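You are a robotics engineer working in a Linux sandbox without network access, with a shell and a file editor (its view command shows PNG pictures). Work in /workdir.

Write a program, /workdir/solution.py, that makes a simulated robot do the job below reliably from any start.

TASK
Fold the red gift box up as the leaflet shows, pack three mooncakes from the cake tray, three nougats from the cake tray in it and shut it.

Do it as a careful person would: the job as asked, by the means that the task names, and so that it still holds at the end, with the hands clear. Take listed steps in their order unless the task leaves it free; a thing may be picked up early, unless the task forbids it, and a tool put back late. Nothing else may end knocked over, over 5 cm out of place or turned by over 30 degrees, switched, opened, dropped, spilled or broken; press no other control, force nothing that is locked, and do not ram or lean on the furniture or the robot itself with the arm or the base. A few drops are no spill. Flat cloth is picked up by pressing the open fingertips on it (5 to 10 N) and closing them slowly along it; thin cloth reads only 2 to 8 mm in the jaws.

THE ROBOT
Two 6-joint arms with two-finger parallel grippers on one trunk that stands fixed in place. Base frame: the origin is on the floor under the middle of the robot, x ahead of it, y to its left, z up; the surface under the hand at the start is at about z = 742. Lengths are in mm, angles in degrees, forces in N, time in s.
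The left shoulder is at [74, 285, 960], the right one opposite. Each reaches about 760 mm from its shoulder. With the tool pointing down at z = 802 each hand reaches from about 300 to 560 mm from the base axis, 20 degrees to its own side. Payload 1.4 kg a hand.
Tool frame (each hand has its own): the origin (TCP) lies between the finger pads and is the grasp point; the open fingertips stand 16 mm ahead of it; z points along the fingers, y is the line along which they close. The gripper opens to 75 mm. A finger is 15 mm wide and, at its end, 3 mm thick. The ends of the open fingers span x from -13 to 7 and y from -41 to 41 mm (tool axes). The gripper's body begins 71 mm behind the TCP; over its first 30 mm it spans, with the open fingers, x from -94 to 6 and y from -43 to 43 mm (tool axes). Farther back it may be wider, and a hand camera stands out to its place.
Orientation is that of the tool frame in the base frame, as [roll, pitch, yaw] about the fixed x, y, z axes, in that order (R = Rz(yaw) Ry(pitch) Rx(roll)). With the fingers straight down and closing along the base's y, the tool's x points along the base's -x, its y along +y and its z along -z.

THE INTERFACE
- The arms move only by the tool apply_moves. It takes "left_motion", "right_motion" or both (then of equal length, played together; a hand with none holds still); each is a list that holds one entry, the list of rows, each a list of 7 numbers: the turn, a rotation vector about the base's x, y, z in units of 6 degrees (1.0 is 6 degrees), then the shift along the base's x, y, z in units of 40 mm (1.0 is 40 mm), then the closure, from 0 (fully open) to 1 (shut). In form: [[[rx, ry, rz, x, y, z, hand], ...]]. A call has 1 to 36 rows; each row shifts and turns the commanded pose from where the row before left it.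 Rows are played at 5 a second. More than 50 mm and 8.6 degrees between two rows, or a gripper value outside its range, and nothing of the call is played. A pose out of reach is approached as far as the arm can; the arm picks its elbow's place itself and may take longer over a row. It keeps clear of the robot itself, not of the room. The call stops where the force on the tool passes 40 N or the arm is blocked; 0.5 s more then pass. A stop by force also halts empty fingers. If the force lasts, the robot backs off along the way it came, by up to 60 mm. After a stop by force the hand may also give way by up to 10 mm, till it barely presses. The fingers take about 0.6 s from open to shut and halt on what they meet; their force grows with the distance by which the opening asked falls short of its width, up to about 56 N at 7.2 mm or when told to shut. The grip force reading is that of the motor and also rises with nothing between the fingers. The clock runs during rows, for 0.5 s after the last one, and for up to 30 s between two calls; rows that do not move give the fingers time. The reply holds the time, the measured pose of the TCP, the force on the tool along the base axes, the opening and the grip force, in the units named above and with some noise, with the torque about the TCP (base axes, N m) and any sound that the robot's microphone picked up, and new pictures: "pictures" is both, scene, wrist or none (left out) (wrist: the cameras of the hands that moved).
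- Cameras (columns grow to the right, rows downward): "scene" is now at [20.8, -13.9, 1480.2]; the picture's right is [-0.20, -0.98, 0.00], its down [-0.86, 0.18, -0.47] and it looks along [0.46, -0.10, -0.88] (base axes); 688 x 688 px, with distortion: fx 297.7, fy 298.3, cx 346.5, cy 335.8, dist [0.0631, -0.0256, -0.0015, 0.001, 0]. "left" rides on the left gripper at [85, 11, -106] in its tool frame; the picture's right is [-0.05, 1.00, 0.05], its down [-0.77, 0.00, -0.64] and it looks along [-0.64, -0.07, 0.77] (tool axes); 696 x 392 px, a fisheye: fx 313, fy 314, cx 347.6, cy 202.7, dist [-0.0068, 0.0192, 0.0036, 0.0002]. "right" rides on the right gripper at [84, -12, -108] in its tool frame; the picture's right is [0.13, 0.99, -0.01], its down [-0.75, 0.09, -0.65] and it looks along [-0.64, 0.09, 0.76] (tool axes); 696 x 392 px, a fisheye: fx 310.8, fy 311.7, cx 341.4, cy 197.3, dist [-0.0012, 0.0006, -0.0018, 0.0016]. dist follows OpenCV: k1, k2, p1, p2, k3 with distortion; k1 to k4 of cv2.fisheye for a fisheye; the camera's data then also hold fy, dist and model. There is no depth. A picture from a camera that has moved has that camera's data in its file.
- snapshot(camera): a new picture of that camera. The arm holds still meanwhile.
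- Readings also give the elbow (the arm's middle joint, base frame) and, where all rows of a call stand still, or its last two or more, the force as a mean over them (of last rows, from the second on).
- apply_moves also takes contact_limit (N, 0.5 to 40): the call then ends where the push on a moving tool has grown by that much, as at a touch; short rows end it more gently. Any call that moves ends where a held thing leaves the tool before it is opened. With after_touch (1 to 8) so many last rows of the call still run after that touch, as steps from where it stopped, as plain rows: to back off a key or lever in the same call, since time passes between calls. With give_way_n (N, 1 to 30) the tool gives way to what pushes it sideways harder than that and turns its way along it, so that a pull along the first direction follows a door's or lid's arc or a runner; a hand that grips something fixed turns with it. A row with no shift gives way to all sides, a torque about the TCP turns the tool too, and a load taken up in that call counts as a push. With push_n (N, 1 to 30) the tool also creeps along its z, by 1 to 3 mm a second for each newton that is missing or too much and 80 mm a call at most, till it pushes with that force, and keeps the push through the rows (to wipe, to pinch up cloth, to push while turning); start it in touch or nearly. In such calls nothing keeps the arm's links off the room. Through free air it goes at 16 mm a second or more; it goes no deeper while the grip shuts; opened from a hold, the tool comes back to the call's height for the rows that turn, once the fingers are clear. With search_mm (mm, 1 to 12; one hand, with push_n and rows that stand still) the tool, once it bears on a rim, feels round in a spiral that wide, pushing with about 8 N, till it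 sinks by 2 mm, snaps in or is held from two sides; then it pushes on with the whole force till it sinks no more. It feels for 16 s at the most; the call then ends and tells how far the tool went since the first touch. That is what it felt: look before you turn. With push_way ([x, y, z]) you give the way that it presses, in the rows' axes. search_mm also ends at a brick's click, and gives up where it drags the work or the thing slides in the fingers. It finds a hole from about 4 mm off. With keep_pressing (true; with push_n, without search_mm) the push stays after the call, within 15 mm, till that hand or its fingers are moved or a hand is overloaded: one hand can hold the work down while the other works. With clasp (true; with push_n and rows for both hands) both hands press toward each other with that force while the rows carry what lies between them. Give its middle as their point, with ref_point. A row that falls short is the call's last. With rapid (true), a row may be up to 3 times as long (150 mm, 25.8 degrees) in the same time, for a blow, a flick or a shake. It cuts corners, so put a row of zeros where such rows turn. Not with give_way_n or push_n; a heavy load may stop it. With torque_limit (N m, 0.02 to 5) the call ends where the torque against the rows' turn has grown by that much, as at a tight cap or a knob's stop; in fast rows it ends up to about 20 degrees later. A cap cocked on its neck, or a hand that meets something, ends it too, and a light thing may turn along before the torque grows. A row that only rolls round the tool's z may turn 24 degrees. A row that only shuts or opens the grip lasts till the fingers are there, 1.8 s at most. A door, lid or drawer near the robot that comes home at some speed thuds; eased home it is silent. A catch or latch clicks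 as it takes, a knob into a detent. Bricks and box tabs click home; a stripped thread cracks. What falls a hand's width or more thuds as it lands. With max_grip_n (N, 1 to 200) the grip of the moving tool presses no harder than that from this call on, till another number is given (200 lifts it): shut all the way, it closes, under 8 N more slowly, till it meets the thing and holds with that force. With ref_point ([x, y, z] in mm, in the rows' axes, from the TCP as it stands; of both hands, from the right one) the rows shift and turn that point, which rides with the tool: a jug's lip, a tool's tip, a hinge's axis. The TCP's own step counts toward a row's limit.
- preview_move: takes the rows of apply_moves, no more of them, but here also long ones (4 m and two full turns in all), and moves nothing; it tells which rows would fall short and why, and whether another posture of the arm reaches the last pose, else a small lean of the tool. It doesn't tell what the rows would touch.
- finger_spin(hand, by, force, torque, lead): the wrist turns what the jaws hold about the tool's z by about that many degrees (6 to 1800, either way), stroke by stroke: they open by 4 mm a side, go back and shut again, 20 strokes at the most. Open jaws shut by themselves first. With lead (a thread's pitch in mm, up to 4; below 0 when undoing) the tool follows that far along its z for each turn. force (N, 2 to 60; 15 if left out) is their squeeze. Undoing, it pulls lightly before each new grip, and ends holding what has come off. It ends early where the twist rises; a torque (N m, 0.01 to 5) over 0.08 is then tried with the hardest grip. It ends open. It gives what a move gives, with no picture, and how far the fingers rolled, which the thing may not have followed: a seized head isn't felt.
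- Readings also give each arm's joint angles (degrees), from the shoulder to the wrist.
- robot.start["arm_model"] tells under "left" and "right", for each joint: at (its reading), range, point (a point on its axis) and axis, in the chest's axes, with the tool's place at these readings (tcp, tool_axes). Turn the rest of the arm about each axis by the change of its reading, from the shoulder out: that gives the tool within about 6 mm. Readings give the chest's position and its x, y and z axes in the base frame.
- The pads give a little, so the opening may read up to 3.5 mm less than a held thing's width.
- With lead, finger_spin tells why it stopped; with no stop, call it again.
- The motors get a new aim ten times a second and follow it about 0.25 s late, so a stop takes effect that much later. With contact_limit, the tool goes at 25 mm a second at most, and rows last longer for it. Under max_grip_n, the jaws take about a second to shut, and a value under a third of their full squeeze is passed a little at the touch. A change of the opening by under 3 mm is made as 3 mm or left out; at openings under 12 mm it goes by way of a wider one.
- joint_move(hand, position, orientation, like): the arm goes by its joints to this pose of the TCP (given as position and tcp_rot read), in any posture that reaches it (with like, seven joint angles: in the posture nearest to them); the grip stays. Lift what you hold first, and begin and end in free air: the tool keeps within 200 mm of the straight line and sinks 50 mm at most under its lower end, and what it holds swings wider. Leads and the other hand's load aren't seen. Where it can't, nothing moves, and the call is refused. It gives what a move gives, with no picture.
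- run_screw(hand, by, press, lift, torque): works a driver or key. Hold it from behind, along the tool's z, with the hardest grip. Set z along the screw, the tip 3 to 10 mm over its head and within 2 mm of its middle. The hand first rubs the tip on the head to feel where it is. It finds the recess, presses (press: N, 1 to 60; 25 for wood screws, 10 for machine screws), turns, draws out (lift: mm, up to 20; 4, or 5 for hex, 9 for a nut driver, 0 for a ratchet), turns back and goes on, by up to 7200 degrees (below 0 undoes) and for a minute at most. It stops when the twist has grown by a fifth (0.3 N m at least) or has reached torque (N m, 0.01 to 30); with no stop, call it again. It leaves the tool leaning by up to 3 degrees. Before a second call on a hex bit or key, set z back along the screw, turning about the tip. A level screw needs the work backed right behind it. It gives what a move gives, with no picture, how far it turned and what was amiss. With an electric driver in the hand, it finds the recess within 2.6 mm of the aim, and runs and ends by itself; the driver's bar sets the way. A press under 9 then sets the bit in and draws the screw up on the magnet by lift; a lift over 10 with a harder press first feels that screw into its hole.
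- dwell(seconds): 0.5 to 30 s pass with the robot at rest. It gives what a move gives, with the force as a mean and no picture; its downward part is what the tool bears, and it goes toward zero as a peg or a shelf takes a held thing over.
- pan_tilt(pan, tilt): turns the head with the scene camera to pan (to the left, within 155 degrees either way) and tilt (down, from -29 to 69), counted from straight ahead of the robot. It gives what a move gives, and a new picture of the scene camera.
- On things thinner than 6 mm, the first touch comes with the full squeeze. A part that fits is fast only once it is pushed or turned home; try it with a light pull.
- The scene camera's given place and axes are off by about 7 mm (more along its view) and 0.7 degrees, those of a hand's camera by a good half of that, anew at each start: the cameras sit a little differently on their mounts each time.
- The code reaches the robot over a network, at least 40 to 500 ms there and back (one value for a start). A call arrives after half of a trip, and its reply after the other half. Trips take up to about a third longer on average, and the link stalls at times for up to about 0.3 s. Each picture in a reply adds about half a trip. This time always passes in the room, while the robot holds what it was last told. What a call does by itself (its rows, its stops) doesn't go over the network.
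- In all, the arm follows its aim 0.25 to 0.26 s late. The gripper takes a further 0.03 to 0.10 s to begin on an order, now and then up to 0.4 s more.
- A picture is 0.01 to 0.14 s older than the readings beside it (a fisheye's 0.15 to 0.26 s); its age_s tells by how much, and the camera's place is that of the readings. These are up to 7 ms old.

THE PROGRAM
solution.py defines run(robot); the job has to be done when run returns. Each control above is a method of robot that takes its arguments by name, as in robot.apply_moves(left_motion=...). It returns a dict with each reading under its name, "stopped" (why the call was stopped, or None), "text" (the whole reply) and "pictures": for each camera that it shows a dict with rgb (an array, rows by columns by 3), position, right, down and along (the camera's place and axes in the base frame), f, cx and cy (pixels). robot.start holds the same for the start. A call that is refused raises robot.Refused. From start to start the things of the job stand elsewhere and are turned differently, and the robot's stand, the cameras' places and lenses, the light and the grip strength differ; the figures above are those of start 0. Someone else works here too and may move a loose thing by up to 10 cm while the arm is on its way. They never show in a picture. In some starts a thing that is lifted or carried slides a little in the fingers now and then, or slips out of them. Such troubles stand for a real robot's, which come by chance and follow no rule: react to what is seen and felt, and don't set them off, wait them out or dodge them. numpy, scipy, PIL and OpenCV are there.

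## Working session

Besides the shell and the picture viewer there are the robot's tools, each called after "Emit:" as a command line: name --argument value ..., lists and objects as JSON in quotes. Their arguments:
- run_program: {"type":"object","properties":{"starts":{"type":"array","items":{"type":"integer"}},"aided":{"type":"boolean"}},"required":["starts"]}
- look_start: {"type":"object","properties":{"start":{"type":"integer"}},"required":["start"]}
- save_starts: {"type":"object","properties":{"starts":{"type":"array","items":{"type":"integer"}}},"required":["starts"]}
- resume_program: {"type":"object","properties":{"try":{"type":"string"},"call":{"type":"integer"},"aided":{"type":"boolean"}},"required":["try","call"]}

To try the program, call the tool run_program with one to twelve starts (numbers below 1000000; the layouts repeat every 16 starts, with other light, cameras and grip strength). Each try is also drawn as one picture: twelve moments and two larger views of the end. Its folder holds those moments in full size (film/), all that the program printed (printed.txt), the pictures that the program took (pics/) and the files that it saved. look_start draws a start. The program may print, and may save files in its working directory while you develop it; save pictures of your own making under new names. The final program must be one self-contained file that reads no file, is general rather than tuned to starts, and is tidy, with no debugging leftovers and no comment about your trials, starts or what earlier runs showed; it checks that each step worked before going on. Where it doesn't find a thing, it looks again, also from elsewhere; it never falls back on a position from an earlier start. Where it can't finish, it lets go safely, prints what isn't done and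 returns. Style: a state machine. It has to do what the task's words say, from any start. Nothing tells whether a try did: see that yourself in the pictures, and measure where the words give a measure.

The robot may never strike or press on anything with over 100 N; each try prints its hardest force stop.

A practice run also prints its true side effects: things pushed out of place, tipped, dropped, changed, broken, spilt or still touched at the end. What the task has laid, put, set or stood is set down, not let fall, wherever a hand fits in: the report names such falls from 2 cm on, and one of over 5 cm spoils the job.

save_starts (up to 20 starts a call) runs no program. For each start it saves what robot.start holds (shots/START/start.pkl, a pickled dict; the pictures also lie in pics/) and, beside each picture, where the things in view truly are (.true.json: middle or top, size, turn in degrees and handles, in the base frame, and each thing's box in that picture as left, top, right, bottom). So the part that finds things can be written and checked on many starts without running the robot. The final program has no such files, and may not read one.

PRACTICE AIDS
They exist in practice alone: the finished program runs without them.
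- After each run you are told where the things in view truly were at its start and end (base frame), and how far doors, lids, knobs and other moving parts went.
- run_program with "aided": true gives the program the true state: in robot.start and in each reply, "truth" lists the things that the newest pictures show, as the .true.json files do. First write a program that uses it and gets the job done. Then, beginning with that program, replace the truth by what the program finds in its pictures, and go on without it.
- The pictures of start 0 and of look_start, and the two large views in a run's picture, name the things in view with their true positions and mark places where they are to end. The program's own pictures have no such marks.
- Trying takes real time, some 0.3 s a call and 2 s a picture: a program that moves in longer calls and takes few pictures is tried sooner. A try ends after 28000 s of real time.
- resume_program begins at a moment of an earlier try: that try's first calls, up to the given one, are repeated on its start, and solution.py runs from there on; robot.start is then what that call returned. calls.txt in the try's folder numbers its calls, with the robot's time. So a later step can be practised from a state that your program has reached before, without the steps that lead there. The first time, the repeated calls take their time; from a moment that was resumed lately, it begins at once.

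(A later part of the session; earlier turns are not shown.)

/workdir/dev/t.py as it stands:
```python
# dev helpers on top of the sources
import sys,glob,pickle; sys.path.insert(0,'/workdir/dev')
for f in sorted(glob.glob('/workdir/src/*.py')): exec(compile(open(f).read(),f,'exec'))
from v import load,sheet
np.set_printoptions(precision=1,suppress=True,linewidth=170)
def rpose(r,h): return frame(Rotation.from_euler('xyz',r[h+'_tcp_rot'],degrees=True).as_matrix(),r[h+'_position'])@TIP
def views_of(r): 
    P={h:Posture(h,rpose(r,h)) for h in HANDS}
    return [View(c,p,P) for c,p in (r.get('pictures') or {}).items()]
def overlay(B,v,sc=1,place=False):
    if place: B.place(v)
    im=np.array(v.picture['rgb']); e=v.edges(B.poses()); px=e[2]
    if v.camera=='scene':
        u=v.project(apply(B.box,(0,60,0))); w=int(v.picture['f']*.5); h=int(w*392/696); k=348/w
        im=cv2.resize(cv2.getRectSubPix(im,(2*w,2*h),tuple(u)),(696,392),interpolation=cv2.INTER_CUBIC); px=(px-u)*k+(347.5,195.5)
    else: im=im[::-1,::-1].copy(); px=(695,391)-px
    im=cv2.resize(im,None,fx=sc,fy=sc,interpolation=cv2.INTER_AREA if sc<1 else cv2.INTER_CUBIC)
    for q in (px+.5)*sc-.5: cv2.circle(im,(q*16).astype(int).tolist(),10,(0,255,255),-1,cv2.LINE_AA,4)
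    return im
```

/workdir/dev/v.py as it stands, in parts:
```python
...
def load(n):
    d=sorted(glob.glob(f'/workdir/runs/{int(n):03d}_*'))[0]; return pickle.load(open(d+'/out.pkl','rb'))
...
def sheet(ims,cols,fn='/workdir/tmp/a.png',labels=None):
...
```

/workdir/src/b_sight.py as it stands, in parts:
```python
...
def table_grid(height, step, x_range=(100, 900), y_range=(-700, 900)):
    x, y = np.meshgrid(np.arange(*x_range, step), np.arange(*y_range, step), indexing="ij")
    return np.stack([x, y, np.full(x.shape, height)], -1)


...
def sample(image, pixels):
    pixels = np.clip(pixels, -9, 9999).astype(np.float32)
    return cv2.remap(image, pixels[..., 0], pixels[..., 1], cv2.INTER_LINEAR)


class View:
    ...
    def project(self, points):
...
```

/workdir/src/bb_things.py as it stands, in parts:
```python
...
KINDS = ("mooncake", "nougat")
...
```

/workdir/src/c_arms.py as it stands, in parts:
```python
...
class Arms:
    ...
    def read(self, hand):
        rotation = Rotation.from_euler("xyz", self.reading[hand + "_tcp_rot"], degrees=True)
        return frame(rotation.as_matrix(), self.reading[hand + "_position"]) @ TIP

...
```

View /workdir/tmp/a.png

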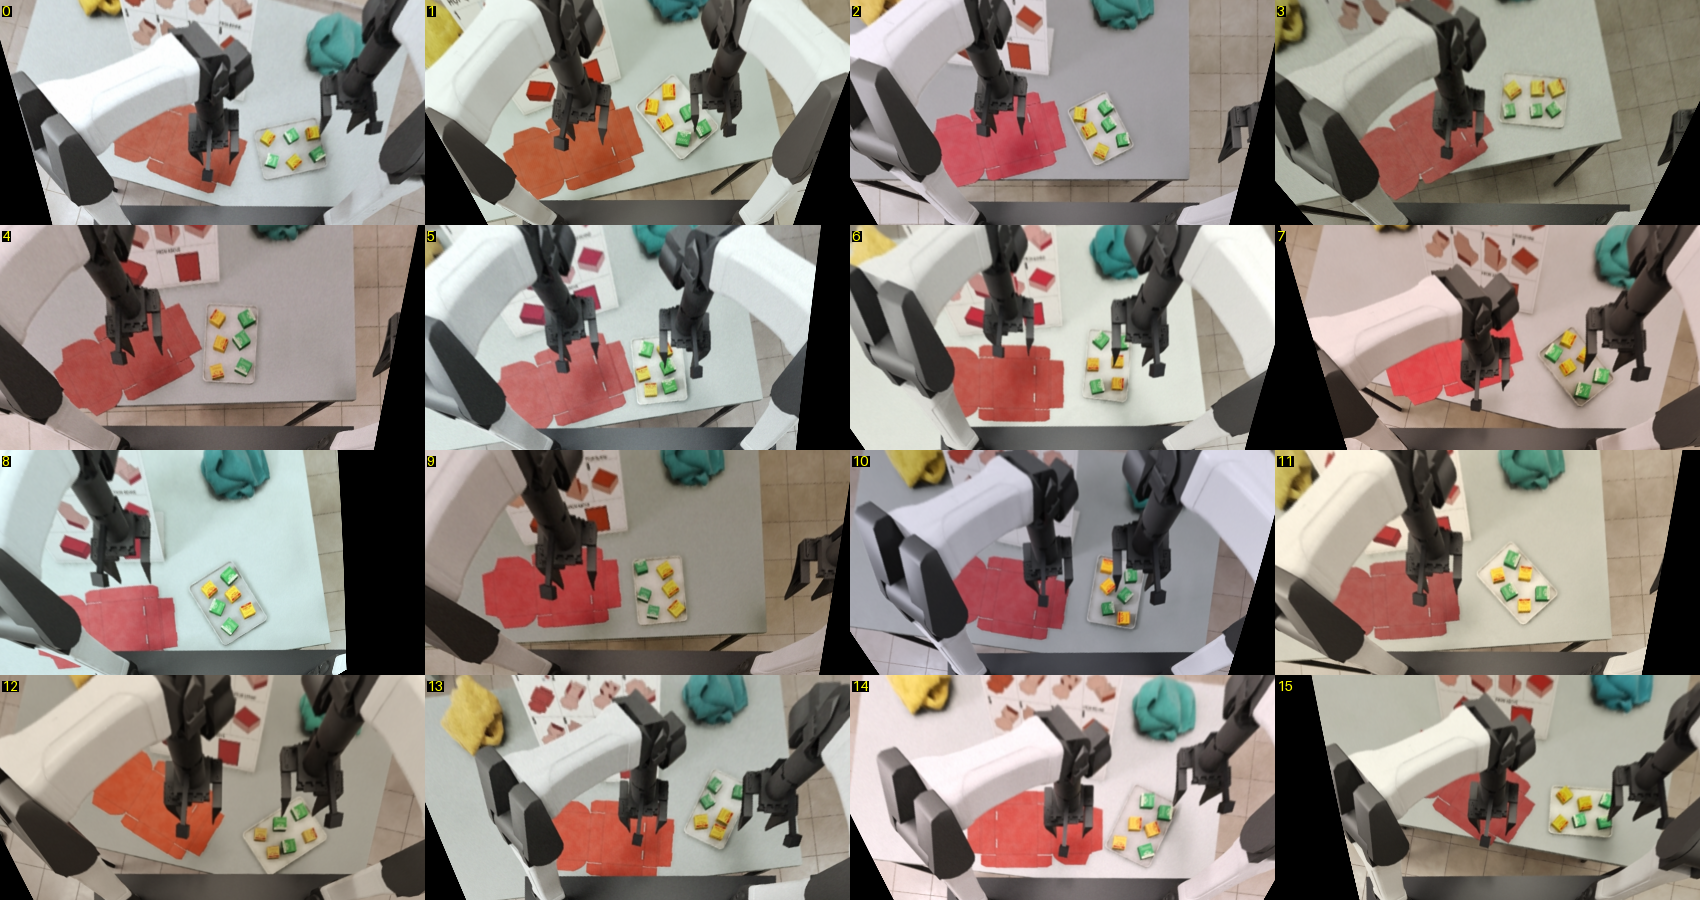

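Emit:
run_program --starts '[17,18,21,24,25,26,30,31]' --aided true

```text
start 17: the program ran to its end; ended at 7 s after 2 calls; force stops 0; side effects: none; picture: runs/090_start17/film.png
truly, at the start (base frame, mm): red gift box middle [413.0, 233.0, 745.0], turned 19.0 degrees; mooncake middle [613.0, -84.0, 757.0], turned -177.0 degrees; red gift box inside top [412.0, 234.0, 746.0], turned 19.0 degrees; mooncake middle [491.0, -69.0, 757.0], turned 30.0 degrees; mooncake middle [554.0, -17.0, 757.0], turned -10.0 degrees; nougat middle [530.0, -161.0, 757.0], turned -153.0 degrees; nougat middle [466.0, -217.0, 757.0], turned 30.0 degrees; nougat middle [429.0, -140.0, 757.0], turned -101.0 degrees; red gift box left front ear middle [328.0, 85.0, 745.0], turned to -0.0 degrees (shut 90.0, open 0.0); red gift box left side middle [291.0, 192.0, 745.0], turned to 0.0 degrees (shut 90.0, open 0.0); red gift box front wall middle [449.0, 125.0, 745.0], turned to -0.0 degrees (shut 90.0, open 0.0); red gift box wall top middle [459.0, 97.0, 745.0], turned to -0.0 degrees (shut 90.0, open 0.0); red gift box inner wall middle [468.0, 69.0, 745.0], turned to -0.0 degrees (shut 90.0, open 0.0); red gift box left back ear middle [256.0, 298.0, 745.0], turned to 0.0 degrees (shut 90.0, open 0.0); red gift box back wall middle [377.0, 340.0, 745.0], turned to -0.0 degrees (shut 90.0, open 0.0); red gift box right front ear middle [570.0, 167.0, 745.0], turned to 0.0 degrees (shut 90.0, open 0.0)
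truly, at the end (base frame, mm): red gift box middle [413.0, 233.0, 745.0], turned 19.0 degrees; mooncake middle [613.0, -84.0, 757.0], turned -177.0 degrees; red gift box inside top [412.0, 234.0, 746.0], turned 19.0 degrees; mooncake middle [491.0, -69.0, 757.0], turned 30.0 degrees; mooncake middle [554.0, -17.0, 757.0], turned -10.0 degrees; nougat middle [530.0, -161.0, 757.0], turned -153.0 degrees; nougat middle [466.0, -217.0, 757.0], turned 30.0 degrees; nougat middle [429.0, -140.0, 757.0], turned -101.0 degrees; red gift box lid flap middle [309.0, 540.0, 745.0], turned to -0.0 degrees (shut 90.0, open 0.0); red gift box left lid wing middle [230.0, 408.0, 745.0], turned to 0.0 degrees (shut 90.0, open 0.0); red gift box lid middle [342.0, 442.0, 745.0], turned to 0.0 degrees (shut 90.0, open 0.0); red gift box left back ear middle [256.0, 298.0, 745.0], turned to 0.0 degrees (shut 90.0, open 0.0); red gift box right lid wing middle [452.0, 483.0, 745.0], turned to 0.0 degrees (shut 90.0, open 0.0); red gift box back wall middle [377.0, 340.0, 745.0], turned to -0.0 degrees (shut 90.0, open 0.0)
truly, parts that move: red gift box left front ear turns from 90 (shut) to 0 (open) degrees: -0 at the start, -0 to -0 on the way, -0 at the end; red gift box left side turns from 90 (shut) to 0 (open) degrees: 0 at the start, 0 to 0 on the way, 0 at the end; red gift box front wall turns from 90 (shut) to 0 (open) degrees: -0 at the start, -0 to -0 on the way, -0 at the end; red gift box wall top turns from 90 (shut) to 0 (open) degrees: -0 at the start, -0 to -0 on the way, -0 at the end; red gift box inner wall turns from 90 (shut) to 0 (open) degrees: -0 at the start, -0 to -0 on the way, -0 at the end; red gift box left back ear turns from 90 (shut) to 0 (open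) degrees: 0 at the start, 0 to 0 on the way, 0 at the end; red gift box back wall turns from 90 (shut) to 0 (open) degrees: -0 at the start, -0 to -0 on the way, -0 at the end; red gift box right front ear turns from 90 (shut) to 0 (open) degrees: 0 at the start, 0 to 0 on the way, 0 at the end

start 18: the program ran to its end; ended at 7 s after 2 calls; force stops 0; side effects: none; picture: runs/090_start18/film.png
truly, at the start (base frame, mm): red gift box middle [455.0, 239.0, 738.0], turned 15.0 degrees; mooncake middle [534.0, -30.0, 751.0], turned 173.0 degrees; red gift box inside top [455.0, 241.0, 740.0], turned 15.0 degrees; mooncake middle [472.0, -66.0, 751.0], turned 29.0 degrees; mooncake middle [390.0, -114.0, 751.0], turned 65.0 degrees; nougat middle [563.0, -131.0, 752.0], turned -143.0 degrees; nougat middle [435.0, -199.0, 752.0], turned -169.0 degrees; nougat middle [496.0, -143.0, 752.0], turned -146.0 degrees; red gift box left front ear middle [361.0, 98.0, 738.0], turned to -0.0 degrees (shut 90.0, open 0.0); red gift box left side middle [332.0, 206.0, 738.0], turned to 0.0 degrees (shut 90.0, open 0.0); red gift box front wall middle [485.0, 130.0, 738.0], turned to -0.0 degrees (shut 90.0, open 0.0); red gift box left back ear middle [303.0, 315.0, 738.0], turned to 0.0 degrees (shut 90.0, open 0.0); red gift box wall top middle [492.0, 101.0, 738.0], turned to -0.0 degrees (shut 90.0, open 0.0); red gift box inner wall middle [500.0, 73.0, 738.0], turned to -0.0 degrees (shut 90.0, open 0.0); cake tray middle [484.0, -113.0, 743.0], turned -62.0 degrees; red gift box back wall middle [426.0, 349.0, 738.0], turned to -0.0 degrees (shut 90.0, open 0.0)
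truly, at the end (base frame, mm): red gift box middle [455.0, 239.0, 738.0], turned 15.0 degrees; mooncake middle [534.0, -30.0, 751.0], turned 173.0 degrees; red gift box inside top [455.0, 241.0, 740.0], turned 15.0 degrees; mooncake middle [472.0, -66.0, 751.0], turned 29.0 degrees; mooncake middle [390.0, -114.0, 751.0], turned 65.0 degrees; nougat middle [563.0, -131.0, 752.0], turned -143.0 degrees; nougat middle [435.0, -199.0, 752.0], turned -169.0 degrees; nougat middle [496.0, -143.0, 752.0], turned -146.0 degrees; red gift box left lid wing middle [284.0, 426.0, 738.0], turned to 0.0 degrees (shut 90.0, open 0.0); red gift box lid flap middle [371.0, 553.0, 738.0], turned to -0.0 degrees (shut 90.0, open 0.0); red gift box lid middle [398.0, 453.0, 738.0], turned to 0.0 degrees (shut 90.0, open 0.0); red gift box left back ear middle [303.0, 315.0, 738.0], turned to 0.0 degrees (shut 90.0, open 0.0)
truly, parts that move: red gift box left front ear turns from 90 (shut) to 0 (open) degrees: -0 at the start, -0 to -0 on the way, -0 at the end; red gift box left side turns from 90 (shut) to 0 (open) degrees: 0 at the start, 0 to 0 on the way, 0 at the end; red gift box front wall turns from 90 (shut) to 0 (open) degrees: -0 at the start, -0 to -0 on the way, -0 at the end; red gift box left back ear turns from 90 (shut) to 0 (open) degrees: 0 at the start, 0 to 0 on the way, 0 at the end; red gift box wall top turns from 90 (shut) to 0 (open) degrees: -0 at the start, -0 to -0 on the way, -0 at the end; red gift box inner wall turns from 90 (shut) to 0 (open) degrees: -0 at the start, -0 to -0 on the way, -0 at the end; red gift box back wall turns from 90 (shut) to 0 (open) degrees: -0 at the start, -0 to -0 on the way, -0 at the end; red gift box left lid wing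 turns from 90 (shut) to 0 (open) degrees: 0 at the start, 0 to 0 on the way, 0 at the end

start 21: the program ran to its end; ended at 7 s after 2 calls; force stops 0; side effects: none; picture: runs/090_start21/film.png
truly, at the start (base frame, mm): red gift box middle [379.0, 260.0, 747.0], turned 18.0 degrees; mooncake middle [483.0, -72.0, 759.0], turned -155.0 degrees; red gift box inside top [379.0, 262.0, 748.0], turned 18.0 degrees; mooncake middle [331.0, -15.0, 759.0], turned -87.0 degrees; mooncake middle [392.0, 13.0, 759.0], turned -72.0 degrees; nougat middle [346.0, -89.0, 759.0], turned -74.0 degrees; nougat middle [420.0, -83.0, 759.0], turned -156.0 degrees; nougat middle [488.0, 0.0, 759.0], turned -15.0 degrees; red gift box left side middle [258.0, 220.0, 747.0], turned to 0.0 degrees (shut 90.0, open 0.0); red gift box left front ear middle [293.0, 114.0, 747.0], turned to -0.0 degrees (shut 90.0, open 0.0); red gift box front wall middle [415.0, 153.0, 747.0], turned to -0.0 degrees (shut 90.0, open 0.0); red gift box left back ear middle [223.0, 327.0, 747.0], turned to 0.0 degrees (shut 90.0, open 0.0); red gift box back wall middle [344.0, 368.0, 747.0], turned to -0.0 degrees (shut 90.0, open 0.0); red gift box wall top middle [424.0, 124.0, 747.0], turned to -0.0 degrees (shut 90.0, open 0.0); red gift box inner wall middle [433.0, 97.0, 747.0], turned to -0.0 degrees (shut 90.0, open 0.0); red gift box right side middle [501.0, 300.0, 747.0], turned to 0.0 degrees (shut 90.0, open 0.0)
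truly, at the end (base frame, mm): red gift box middle [379.0, 260.0, 747.0], turned 18.0 degrees; mooncake middle [483.0, -72.0, 759.0], turned -155.0 degrees; red gift box inside top [379.0, 262.0, 748.0], turned 18.0 degrees; mooncake middle [331.0, -15.0, 759.0], turned -87.0 degrees; mooncake middle [392.0, 13.0, 759.0], turned -72.0 degrees; nougat middle [346.0, -89.0, 759.0], turned -74.0 degrees; nougat middle [420.0, -83.0, 759.0], turned -156.0 degrees; nougat middle [488.0, 0.0, 759.0], turned -15.0 degrees; red gift box lid flap middle [278.0, 569.0, 747.0], turned to -0.0 degrees (shut 90.0, open 0.0); red gift box left lid wing middle [197.0, 437.0, 747.0], turned to 0.0 degrees (shut 90.0, open 0.0); red gift box lid middle [310.0, 471.0, 747.0], turned to 0.0 degrees (shut 90.0, open 0.0); red gift box left back ear middle [223.0, 327.0, 747.0], turned to 0.0 degrees (shut 90.0, open 0.0); red gift box right lid wing middle [421.0, 511.0, 747.0], turned to 0.0 degrees (shut 90.0, open 0.0); red gift box back wall middle [344.0, 368.0, 747.0], turned to -0.0 degrees (shut 90.0, open 0.0)
truly, parts that move: red gift box left side turns from 90 (shut) to 0 (open) degrees: 0 at the start, 0 to 0 on the way, 0 at the end; red gift box left front ear turns from 90 (shut) to 0 (open) degrees: -0 at the start, -0 to -0 on the way, -0 at the end; red gift box front wall turns from 90 (shut) to 0 (open) degrees: -0 at the start, -0 to -0 on the way, -0 at the end; red gift box left back ear turns from 90 (shut) to 0 (open) degrees: 0 at the start, 0 to 0 on the way, 0 at the end; red gift box back wall turns from 90 (shut) to 0 (open) degrees: -0 at the start, -0 to -0 on the way, -0 at the end; red gift box wall top turns from 90 (shut) to 0 (open) degrees: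 -0 at the start, -0 to -0 on the way, -0 at the end; red gift box inner wall turns from 90 (shut) to 0 (open) degrees: -0 at the start, -0 to -0 on the way, -0 at the end; red gift box right side turns from 90 (shut) to 0 (open) degrees: 0 at the start, 0 to 0 on the way, 0 at the end

start 24: the program ran to its end; ended at 7 s after 2 calls; force stops 0; side effects: none; picture: runs/090_start24/film.png
truly, at the start (base frame, mm): red gift box middle [284.0, 386.0, 743.0], turned 5.0 degrees; mooncake middle [400.0, -37.0, 756.0], turned 130.0 degrees; red gift box inside top [283.0, 388.0, 744.0], turned 5.0 degrees; mooncake middle [338.0, -94.0, 756.0], turned -64.0 degrees; mooncake middle [419.0, 53.0, 756.0], turned 132.0 degrees; nougat middle [351.0, 23.0, 755.0], turned -23.0 degrees; nougat middle [470.0, -23.0, 755.0], turned 133.0 degrees; nougat middle [277.0, -24.0, 755.0], turned 50.0 degrees; red gift box front wall middle [293.0, 273.0, 743.0], turned to -0.0 degrees (shut 90.0, open 0.0); red gift box wall top middle [296.0, 243.0, 743.0], turned to -0.0 degrees (shut 90.0, open 0.0); red gift box inner wall middle [298.0, 214.0, 743.0], turned to -0.0 degrees (shut 90.0, open 0.0); red gift box right front ear middle [421.0, 285.0, 743.0], turned to 0.0 degrees (shut 90.0, open 0.0); red gift box right side middle [411.0, 397.0, 743.0], turned to 0.0 degrees (shut 90.0, open 0.0); red gift box left front ear middle [165.0, 263.0, 743.0], turned to -0.0 degrees (shut 90.0, open 0.0); red gift box left side middle [156.0, 375.0, 743.0], turned to 0.0 degrees (shut 90.0, open 0.0); red gift box back wall middle [274.0, 499.0, 743.0], turned to -0.0 degrees (shut 90.0, open 0.0)
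truly, at the end (base frame, mm): red gift box middle [284.0, 386.0, 743.0], turned 5.0 degrees; mooncake middle [400.0, -37.0, 756.0], turned 130.0 degrees; red gift box inside top [283.0, 388.0, 744.0], turned 5.0 degrees; mooncake middle [338.0, -94.0, 756.0], turned -64.0 degrees; mooncake middle [419.0, 53.0, 756.0], turned 132.0 degrees; nougat middle [351.0, 23.0, 755.0], turned -23.0 degrees; nougat middle [470.0, -23.0, 755.0], turned 133.0 degrees; nougat middle [277.0, -24.0, 755.0], turned 50.0 degrees; red gift box left lid wing middle [147.0, 600.0, 743.0], turned to 0.0 degrees (shut 90.0, open 0.0); red gift box left back ear middle [146.0, 487.0, 743.0], turned to 0.0 degrees (shut 90.0, open 0.0); red gift box lid middle [265.0, 607.0, 743.0], turned to 0.0 degrees (shut 90.0, open 0.0); red gift box lid flap middle [256.0, 710.0, 743.0], turned to -0.0 degrees (shut 90.0, open 0.0); red gift box back wall middle [274.0, 499.0, 743.0], turned to -0.0 degrees (shut 90.0, open 0.0); red gift box left side middle [156.0, 375.0, 743.0], turned to 0.0 degrees (shut 90.0, open 0.0); red gift box right lid wing middle [382.0, 620.0, 743.0], turned to 0.0 degrees (shut 90.0, open 0.0); red gift box right back ear middle [402.0, 509.0, 743.0], turned to 0.0 degrees (shut 90.0, open 0.0)
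truly, parts that move: red gift box front wall turns from 90 (shut) to 0 (open) degrees: -0 at the start, -0 to -0 on the way, -0 at the end; red gift box wall top turns from 90 (shut) to 0 (open) degrees: -0 at the start, -0 to -0 on the way, -0 at the end; red gift box inner wall turns from 90 (shut) to 0 (open) degrees: -0 at the start, -0 to -0 on the way, -0 at the end; red gift box right front ear turns from 90 (shut) to 0 (open) degrees: 0 at the start, 0 to 0 on the way, 0 at the end; red gift box right side turns from 90 (shut) to 0 (open) degrees: 0 at the start, 0 to 0 on the way, 0 at the end; red gift box left front ear turns from 90 (shut) to 0 (open) degrees: -0 at the start, -0 to -0 on the way, -0 at the end; red gift box left side turns from 90 (shut) to 0 (open) degrees: 0 at the start, 0 to 0 on the way, 0 at the end; red gift box back wall turns from 90 (shut) to 0 (open) degrees: -0 at the start, -0 to -0 on the way, -0 at the end

start 25: the program ran to its end; ended at 7 s after 2 calls; force stops 0; side effects: none; picture: runs/090_start25/film.png
truly, at the start (base frame, mm): red gift box middle [445.0, 306.0, 733.0], turned 6.0 degrees; mooncake middle [436.0, -98.0, 746.0], turned 127.0 degrees; red gift box inside top [445.0, 308.0, 735.0], turned 6.0 degrees; mooncake middle [357.0, -121.0, 746.0], turned -44.0 degrees; mooncake middle [509.0, -75.0, 746.0], turned 124.0 degrees; nougat middle [409.0, 7.0, 747.0], turned 69.0 degrees; nougat middle [342.0, -28.0, 747.0], turned 80.0 degrees; nougat middle [520.0, 20.0, 747.0], turned -72.0 degrees; cake tray middle [432.0, -55.0, 738.0], turned 96.0 degrees; red gift box left side middle [318.0, 294.0, 733.0], turned to 0.0 degrees (shut 90.0, open 0.0); red gift box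 left front ear middle [329.0, 182.0, 733.0], turned to -0.0 degrees (shut 90.0, open 0.0); red gift box front wall middle [456.0, 194.0, 733.0], turned to -0.0 degrees (shut 90.0, open 0.0); red gift box left back ear middle [307.0, 406.0, 733.0], turned to 0.0 degrees (shut 90.0, open 0.0); red gift box wall top middle [459.0, 164.0, 733.0], turned to -0.0 degrees (shut 90.0, open 0.0); red gift box inner wall middle [462.0, 135.0, 733.0], turned to 0.0 degrees (shut 90.0, open 0.0); red gift box back wall middle [434.0, 419.0, 733.0], turned to -0.0 degrees (shut 90.0, open 0.0)
truly, at the end (base frame, mm): red gift box middle [445.0, 306.0, 733.0], turned 6.0 degrees; mooncake middle [436.0, -98.0, 746.0], turned 127.0 degrees; red gift box inside top [445.0, 308.0, 735.0], turned 6.0 degrees; mooncake middle [357.0, -121.0, 746.0], turned -44.0 degrees; mooncake middle [509.0, -75.0, 746.0], turned 124.0 degrees; nougat middle [409.0, 7.0, 747.0], turned 69.0 degrees; nougat middle [342.0, -28.0, 747.0], turned 80.0 degrees; nougat middle [520.0, 20.0, 747.0], turned -72.0 degrees; red gift box left lid wing middle [306.0, 518.0, 733.0], turned to 0.0 degrees (shut 90.0, open 0.0); red gift box left back ear middle [307.0, 406.0, 733.0], turned to 0.0 degrees (shut 90.0, open 0.0); red gift box lid flap middle [413.0, 630.0, 733.0], turned to -0.0 degrees (shut 90.0, open 0.0); red gift box lid middle [423.0, 527.0, 733.0], turned to 0.0 degrees (shut 90.0, open 0.0)
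truly, parts that move: red gift box left side turns from 90 (shut) to 0 (open) degrees: 0 at the start, 0 to 0 on the way, 0 at the end; red gift box left front ear turns from 90 (shut) to 0 (open) degrees: -0 at the start, -0 to -0 on the way, -0 at the end; red gift box front wall turns from 90 (shut) to 0 (open) degrees: -0 at the start, -0 to -0 on the way, -0 at the end; red gift box left back ear turns from 90 (shut) to 0 (open) degrees: 0 at the start, 0 to 0 on the way, 0 at the end; red gift box wall top turns from 90 (shut) to 0 (open) degrees: -0 at the start, -0 to -0 on the way, -0 at the end; red gift box inner wall turns from 90 (shut) to 0 (open) degrees: 0 at the start, 0 to 0 on the way, 0 at the end; red gift box back wall turns from 90 (shut) to 0 (open) degrees: -0 at the start, -0 to -0 on the way, -0 at the end; red gift box left lid wing turns from 90 (shut) to 0 (open) degrees: 0 at the start, 0 to 0 on the way, 0 at the end

start 26: the program ran to its end; ended at 7 s after 2 calls; force stops 0; side effects: none; picture: runs/090_start26/film.png
truly, at the start (base frame, mm): red gift box middle [415.0, 233.0, 734.0], turned -10.0 degrees; mooncake middle [451.0, -131.0, 746.0], turned 131.0 degrees; red gift box inside top [416.0, 235.0, 735.0], turned -10.0 degrees; mooncake middle [532.0, -129.0, 746.0], turned -103.0 degrees; mooncake middle [324.0, -192.0, 746.0], turned -1.0 degrees; nougat middle [415.0, -199.0, 747.0], turned 136.0 degrees; nougat middle [362.0, -130.0, 747.0], turned -172.0 degrees; nougat middle [491.0, -221.0, 747.0], turned 3.0 degrees; red gift box left front ear middle [270.0, 144.0, 734.0], turned to -0.0 degrees (shut 90.0, open 0.0); red gift box inner wall middle [386.0, 63.0, 734.0], turned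 to 0.0 degrees (shut 90.0, open 0.0); red gift box wall top middle [391.0, 92.0, 734.0], turned to -0.0 degrees (shut 90.0, open 0.0); red gift box front wall middle [396.0, 122.0, 734.0], turned to -0.0 degrees (shut 90.0, open 0.0); red gift box left side middle [289.0, 255.0, 734.0], turned to 0.0 degrees (shut 90.0, open 0.0); red gift box right front ear middle [522.0, 101.0, 734.0], turned to -0.0 degrees (shut 90.0, open 0.0); red gift box left back ear middle [308.0, 366.0, 734.0], turned to 0.0 degrees (shut 90.0, open 0.0); cake tray middle [433.0, -165.0, 738.0], turned -100.0 degrees
truly, at the end (base frame, mm): red gift box middle [415.0, 233.0, 734.0], turned -10.0 degrees; mooncake middle [451.0, -131.0, 746.0], turned 131.0 degrees; red gift box inside top [416.0, 235.0, 735.0], turned -10.0 degrees; mooncake middle [532.0, -129.0, 746.0], turned -103.0 degrees; mooncake middle [324.0, -192.0, 746.0], turned -1.0 degrees; nougat middle [415.0, -199.0, 747.0], turned 136.0 degrees; nougat middle [362.0, -130.0, 747.0], turned -172.0 degrees; nougat middle [491.0, -221.0, 747.0], turned 3.0 degrees; red gift box left lid wing middle [338.0, 475.0, 734.0], turned to 0.0 degrees (shut 90.0, open 0.0); red gift box left back ear middle [308.0, 366.0, 734.0], turned to 0.0 degrees (shut 90.0, open 0.0)
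truly, parts that move: red gift box left front ear turns from 90 (shut) to 0 (open) degrees: -0 at the start, -0 to -0 on the way, -0 at the end; red gift box inner wall turns from 90 (shut) to 0 (open) degrees: 0 at the start, 0 to 0 on the way, 0 at the end; red gift box wall top turns from 90 (shut) to 0 (open) degrees: -0 at the start, -0 to -0 on the way, -0 at the end; red gift box front wall turns from 90 (shut) to 0 (open) degrees: -0 at the start, -0 to -0 on the way, -0 at the end; red gift box left side turns from 90 (shut) to 0 (open) degrees: 0 at the start, 0 to 0 on the way, 0 at the end; red gift box right front ear turns from 90 (shut) to 0 (open) degrees: -0 at the start, -0 to -0 on the way, -0 at the end; red gift box left back ear turns from 90 (shut) to 0 (open) degrees: 0 at the start, 0 to 0 on the way, 0 at the end; red gift box left lid wing turns from 90 (shut) to 0 (open) degrees: 0 at the start, 0 to 0 on the way, 0 at the end

start 30: the program ran to its end; ended at 6 s after 2 calls; force stops 0; side effects: none; picture: runs/090_start30/film.png
truly, at the start (base frame, mm): red gift box middle [384.0, 240.0, 733.0], turned -180.0 degrees; mooncake middle [379.0, -302.0, 746.0], turned -159.0 degrees; red gift box inside top [384.0, 238.0, 735.0], turned -180.0 degrees; mooncake middle [326.0, -172.0, 746.0], turned 82.0 degrees; mooncake middle [401.0, -233.0, 746.0], turned 178.0 degrees; nougat middle [293.0, -277.0, 745.0], turned 106.0 degrees; nougat middle [491.0, -281.0, 745.0], turned -2.0 degrees; nougat middle [445.0, -352.0, 745.0], turned 173.0 degrees; red gift box right lid wing middle [267.0, 15.0, 733.0], turned to 0.0 degrees (shut 90.0, open 0.0); red gift box right back ear middle [257.0, 127.0, 733.0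], turned to 0.0 degrees (shut 90.0, open 0.0); red gift box lid middle [385.0, 18.0, 733.0], turned to 0.0 degrees (shut 90.0, open 0.0); red gift box lid flap middle [385.0, -85.0, 733.0], turned to -0.0 degrees (shut 90.0, open 0.0); red gift box back wall middle [385.0, 126.0, 733.0], turned to -0.0 degrees (shut 90.0, open 0.0); red gift box right side middle [256.0, 239.0, 733.0], turned to 0.0 degrees (shut 90.0, open 0.0); cake tray middle [398.0, -263.0, 737.0], turned -116.0 degrees; red gift box left lid wing middle [502.0, 15.0, 733.0], turned to 0.0 degrees (shut 90.0, open 0.0)
truly, at the end (base frame, mm): red gift box middle [384.0, 240.0, 733.0], turned -180.0 degrees; mooncake middle [379.0, -302.0, 746.0], turned -159.0 degrees; red gift box inside top [384.0, 238.0, 735.0], turned -180.0 degrees; mooncake middle [326.0, -172.0, 746.0], turned 82.0 degrees; mooncake middle [401.0, -233.0, 746.0], turned 178.0 degrees; nougat middle [293.0, -277.0, 745.0], turned 106.0 degrees; nougat middle [491.0, -281.0, 745.0], turned -2.0 degrees; nougat middle [445.0, -352.0, 745.0], turned 173.0 degrees; red gift box right front ear middle [256.0, 352.0, 733.0], turned to -0.0 degrees (shut 90.0, open 0.0); red gift box inner wall middle [384.0, 412.0, 733.0], turned to 0.0 degrees (shut 90.0, open 0.0)
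truly, parts that move: red gift box right lid wing turns from 90 (shut) to 0 (open) degrees: 0 at the start, 0 to 0 on the way, 0 at the end; red gift box right back ear turns from 90 (shut) to 0 (open) degrees: 0 at the start, 0 to 0 on the way, 0 at the end; red gift box lid turns from 90 (shut) to 0 (open) degrees: 0 at the start, 0 to 0 on the way, 0 at the end; red gift box lid flap turns from 90 (shut) to 0 (open) degrees: -0 at the start, -0 to -0 on the way, -0 at the end; red gift box back wall turns from 90 (shut) to 0 (open) degrees: -0 at the start, -0 to -0 on the way, -0 at the end; red gift box right side turns from 90 (shut) to 0 (open) degrees: 0 at the start, 0 to 0 on the way, 0 at the end; red gift box left lid wing turns from 90 (shut) to 0 (open) degrees: 0 at the start, 0 to 0 on the way, 0 at the end; red gift box right front ear turns from 90 (shut) to 0 (open) degrees: -0 at the start, -0 to -0 on the way, -0 at the end

start 31: the program ran to its end; ended at 7 s after 2 calls; force stops 0; side effects: none; picture: runs/090_start31/film.png
truly, at the start (base frame, mm): red gift box middle [513.0, 56.0, 734.0], turned -35.0 degrees; mooncake middle [395.0, -256.0, 746.0], turned 137.0 degrees; red gift box inside top [514.0, 57.0, 736.0], turned -35.0 degrees; mooncake middle [506.0, -275.0, 746.0], turned 38.0 degrees; mooncake middle [473.0, -356.0, 746.0], turned 100.0 degrees; nougat middle [399.0, -432.0, 746.0], turned -78.0 degrees; nougat middle [406.0, -334.0, 746.0], turned 14.0 degrees; nougat middle [483.0, -443.0, 746.0], turned -22.0 degrees; red gift box left front ear middle [344.0, 36.0, 734.0], turned to -0.0 degrees (shut 90.0, open 0.0); red gift box inner wall middle [415.0, -86.0, 734.0], turned to -0.0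 degrees (shut 90.0, open 0.0); red gift box wall top middle [432.0, -62.0, 734.0], turned to -0.0 degrees (shut 90.0, open 0.0); red gift box front wall middle [449.0, -37.0, 734.0], turned to -0.0 degrees (shut 90.0, open 0.0); red gift box left side middle [408.0, 129.0, 734.0], turned to 0.0 degrees (shut 90.0, open 0.0); red gift box right front ear middle [554.0, -110.0, 734.0], turned to 0.0 degrees (shut 90.0, open 0.0); red gift box left back ear middle [472.0, 221.0, 734.0], turned to 0.0 degrees (shut 90.0, open 0.0); cake tray middle [445.0, -346.0, 738.0], turned -4.0 degrees
truly, at the end (base frame, mm): red gift box middle [513.0, 56.0, 734.0], turned -35.0 degrees; mooncake middle [395.0, -256.0, 746.0], turned 137.0 degrees; red gift box inside top [514.0, 57.0, 736.0], turned -35.0 degrees; mooncake middle [506.0, -275.0, 746.0], turned 38.0 degrees; mooncake middle [473.0, -356.0, 746.0], turned 100.0 degrees; nougat middle [399.0, -432.0, 746.0], turned -78.0 degrees; nougat middle [406.0, -334.0, 746.0], turned 14.0 degrees; nougat middle [483.0, -443.0, 746.0], turned -22.0 degrees
truly, parts that move: red gift box left front ear turns from 90 (shut) to 0 (open) degrees: -0 at the start, -0 to -0 on the way, -0 at the end; red gift box inner wall turns from 90 (shut) to 0 (open) degrees: -0 at the start, -0 to -0 on the way, -0 at the end; red gift box wall top turns from 90 (shut) to 0 (open) degrees: -0 at the start, -0 to -0 on the way, -0 at the end; red gift box front wall turns from 90 (shut) to 0 (open) degrees: -0 at the start, -0 to -0 on the way, -0 at the end; red gift box left side turns from 90 (shut) to 0 (open) degrees: 0 at the start, 0 to 0 on the way, 0 at the end; red gift box right front ear turns from 90 (shut) to 0 (open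) degrees: 0 at the start, 0 to 0 on the way, 0 at the end; red gift box left back ear turns from 90 (shut) to 0 (open) degrees: 0 at the start, 0 to 0 on the way, 0 at the end
```

```bash
cd /workdir && cat > dev/scenes.py <<'E'
import sys; ARGS=sys.argv[1:]; sys.argv=sys.argv[:1]
exec(open('/workdir/dev/p.py').read())
def loadd(d):
    L=pickle.load(open(d+'/out2.pkl','rb'))
    for e in L:
        for p in e['r']['pictures'].values(): p['rgb']=cv2.imdecode(p['rgb'],1)
    return L
def scenes(runs=(77,90)):
    for d in sum((sorted(glob.glob(f'/workdir/runs/{n:03d}_*')) for n in runs),[]):
        e=[e for e in loadd(d) if 'scene' in e['r']['pictures']][0]
        yield d.split('start')[1],views_of(e['r'])[0],e
E
cat > tmp/q.py <<'E'
exec(open('/workdir/dev/scenes.py').read())
ims=[];lab=[]
for k,v,e in scenes():
    g=table_grid(742,3,(100,1000),(-750,750)); ims.append(sample(v.rgb,v.project(g))[::-1,::-1].astype(np.uint8).copy()); lab.append(k)
    print(k,[(n[:7],t['centre'],t['size'],t['yaw']) for n,t in e['T'].items() if 'size' in t and 'centre' in t and n not in KINDS])
sheet(ims,3,labels=lab)
E
python tmp/q.py | sed 's/\.0//g'
```

```text
12 [('red gif', [447, 215, 738], [203, 173, 3], -32), ('cake tr', [339, -241, 743], [201, 277, 12], -147)]
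3 [('red gif', [457, 242, 741], [203, 173, 3], 30)]
4 [('red gif', [476, 291, 751], [203, 173, 3], 27)]
7 [('red gif', [498, 117, 735], [203, 173, 3], 17), ('cake tr', [434, -308, 740], [182, 277, 13], -51)]
17 [('red gif', [413, 233, 745], [203, 173, 3], 19)]
18 [('red gif', [455, 239, 738], [203, 173, 3], 15), ('cake tr', [484, -113, 743], [176, 251, 13], -62)]
21 [('red gif', [379, 260, 747], [203, 173, 3], 18)]
24 [('red gif', [284, 386, 743], [203, 173, 3], 5)]
25 [('red gif', [445, 306, 733], [203, 173, 3], 6), ('cake tr', [432, -55, 738], [198, 263, 12], 96)]
26 [('red gif', [415, 233, 734], [203, 173, 3], -10), ('cake tr', [433, -165, 738], [194, 273, 12], -100)]
30 [('red gif', [384, 240, 733], [203, 173, 3], -180), ('cake tr', [398, -263, 737], [197, 286, 11], -116)]
31 [('red gif', [513, 56, 734], [203, 173, 3], -35), ('cake tr', [445, -346, 738], [191, 255, 11], -4)]
```

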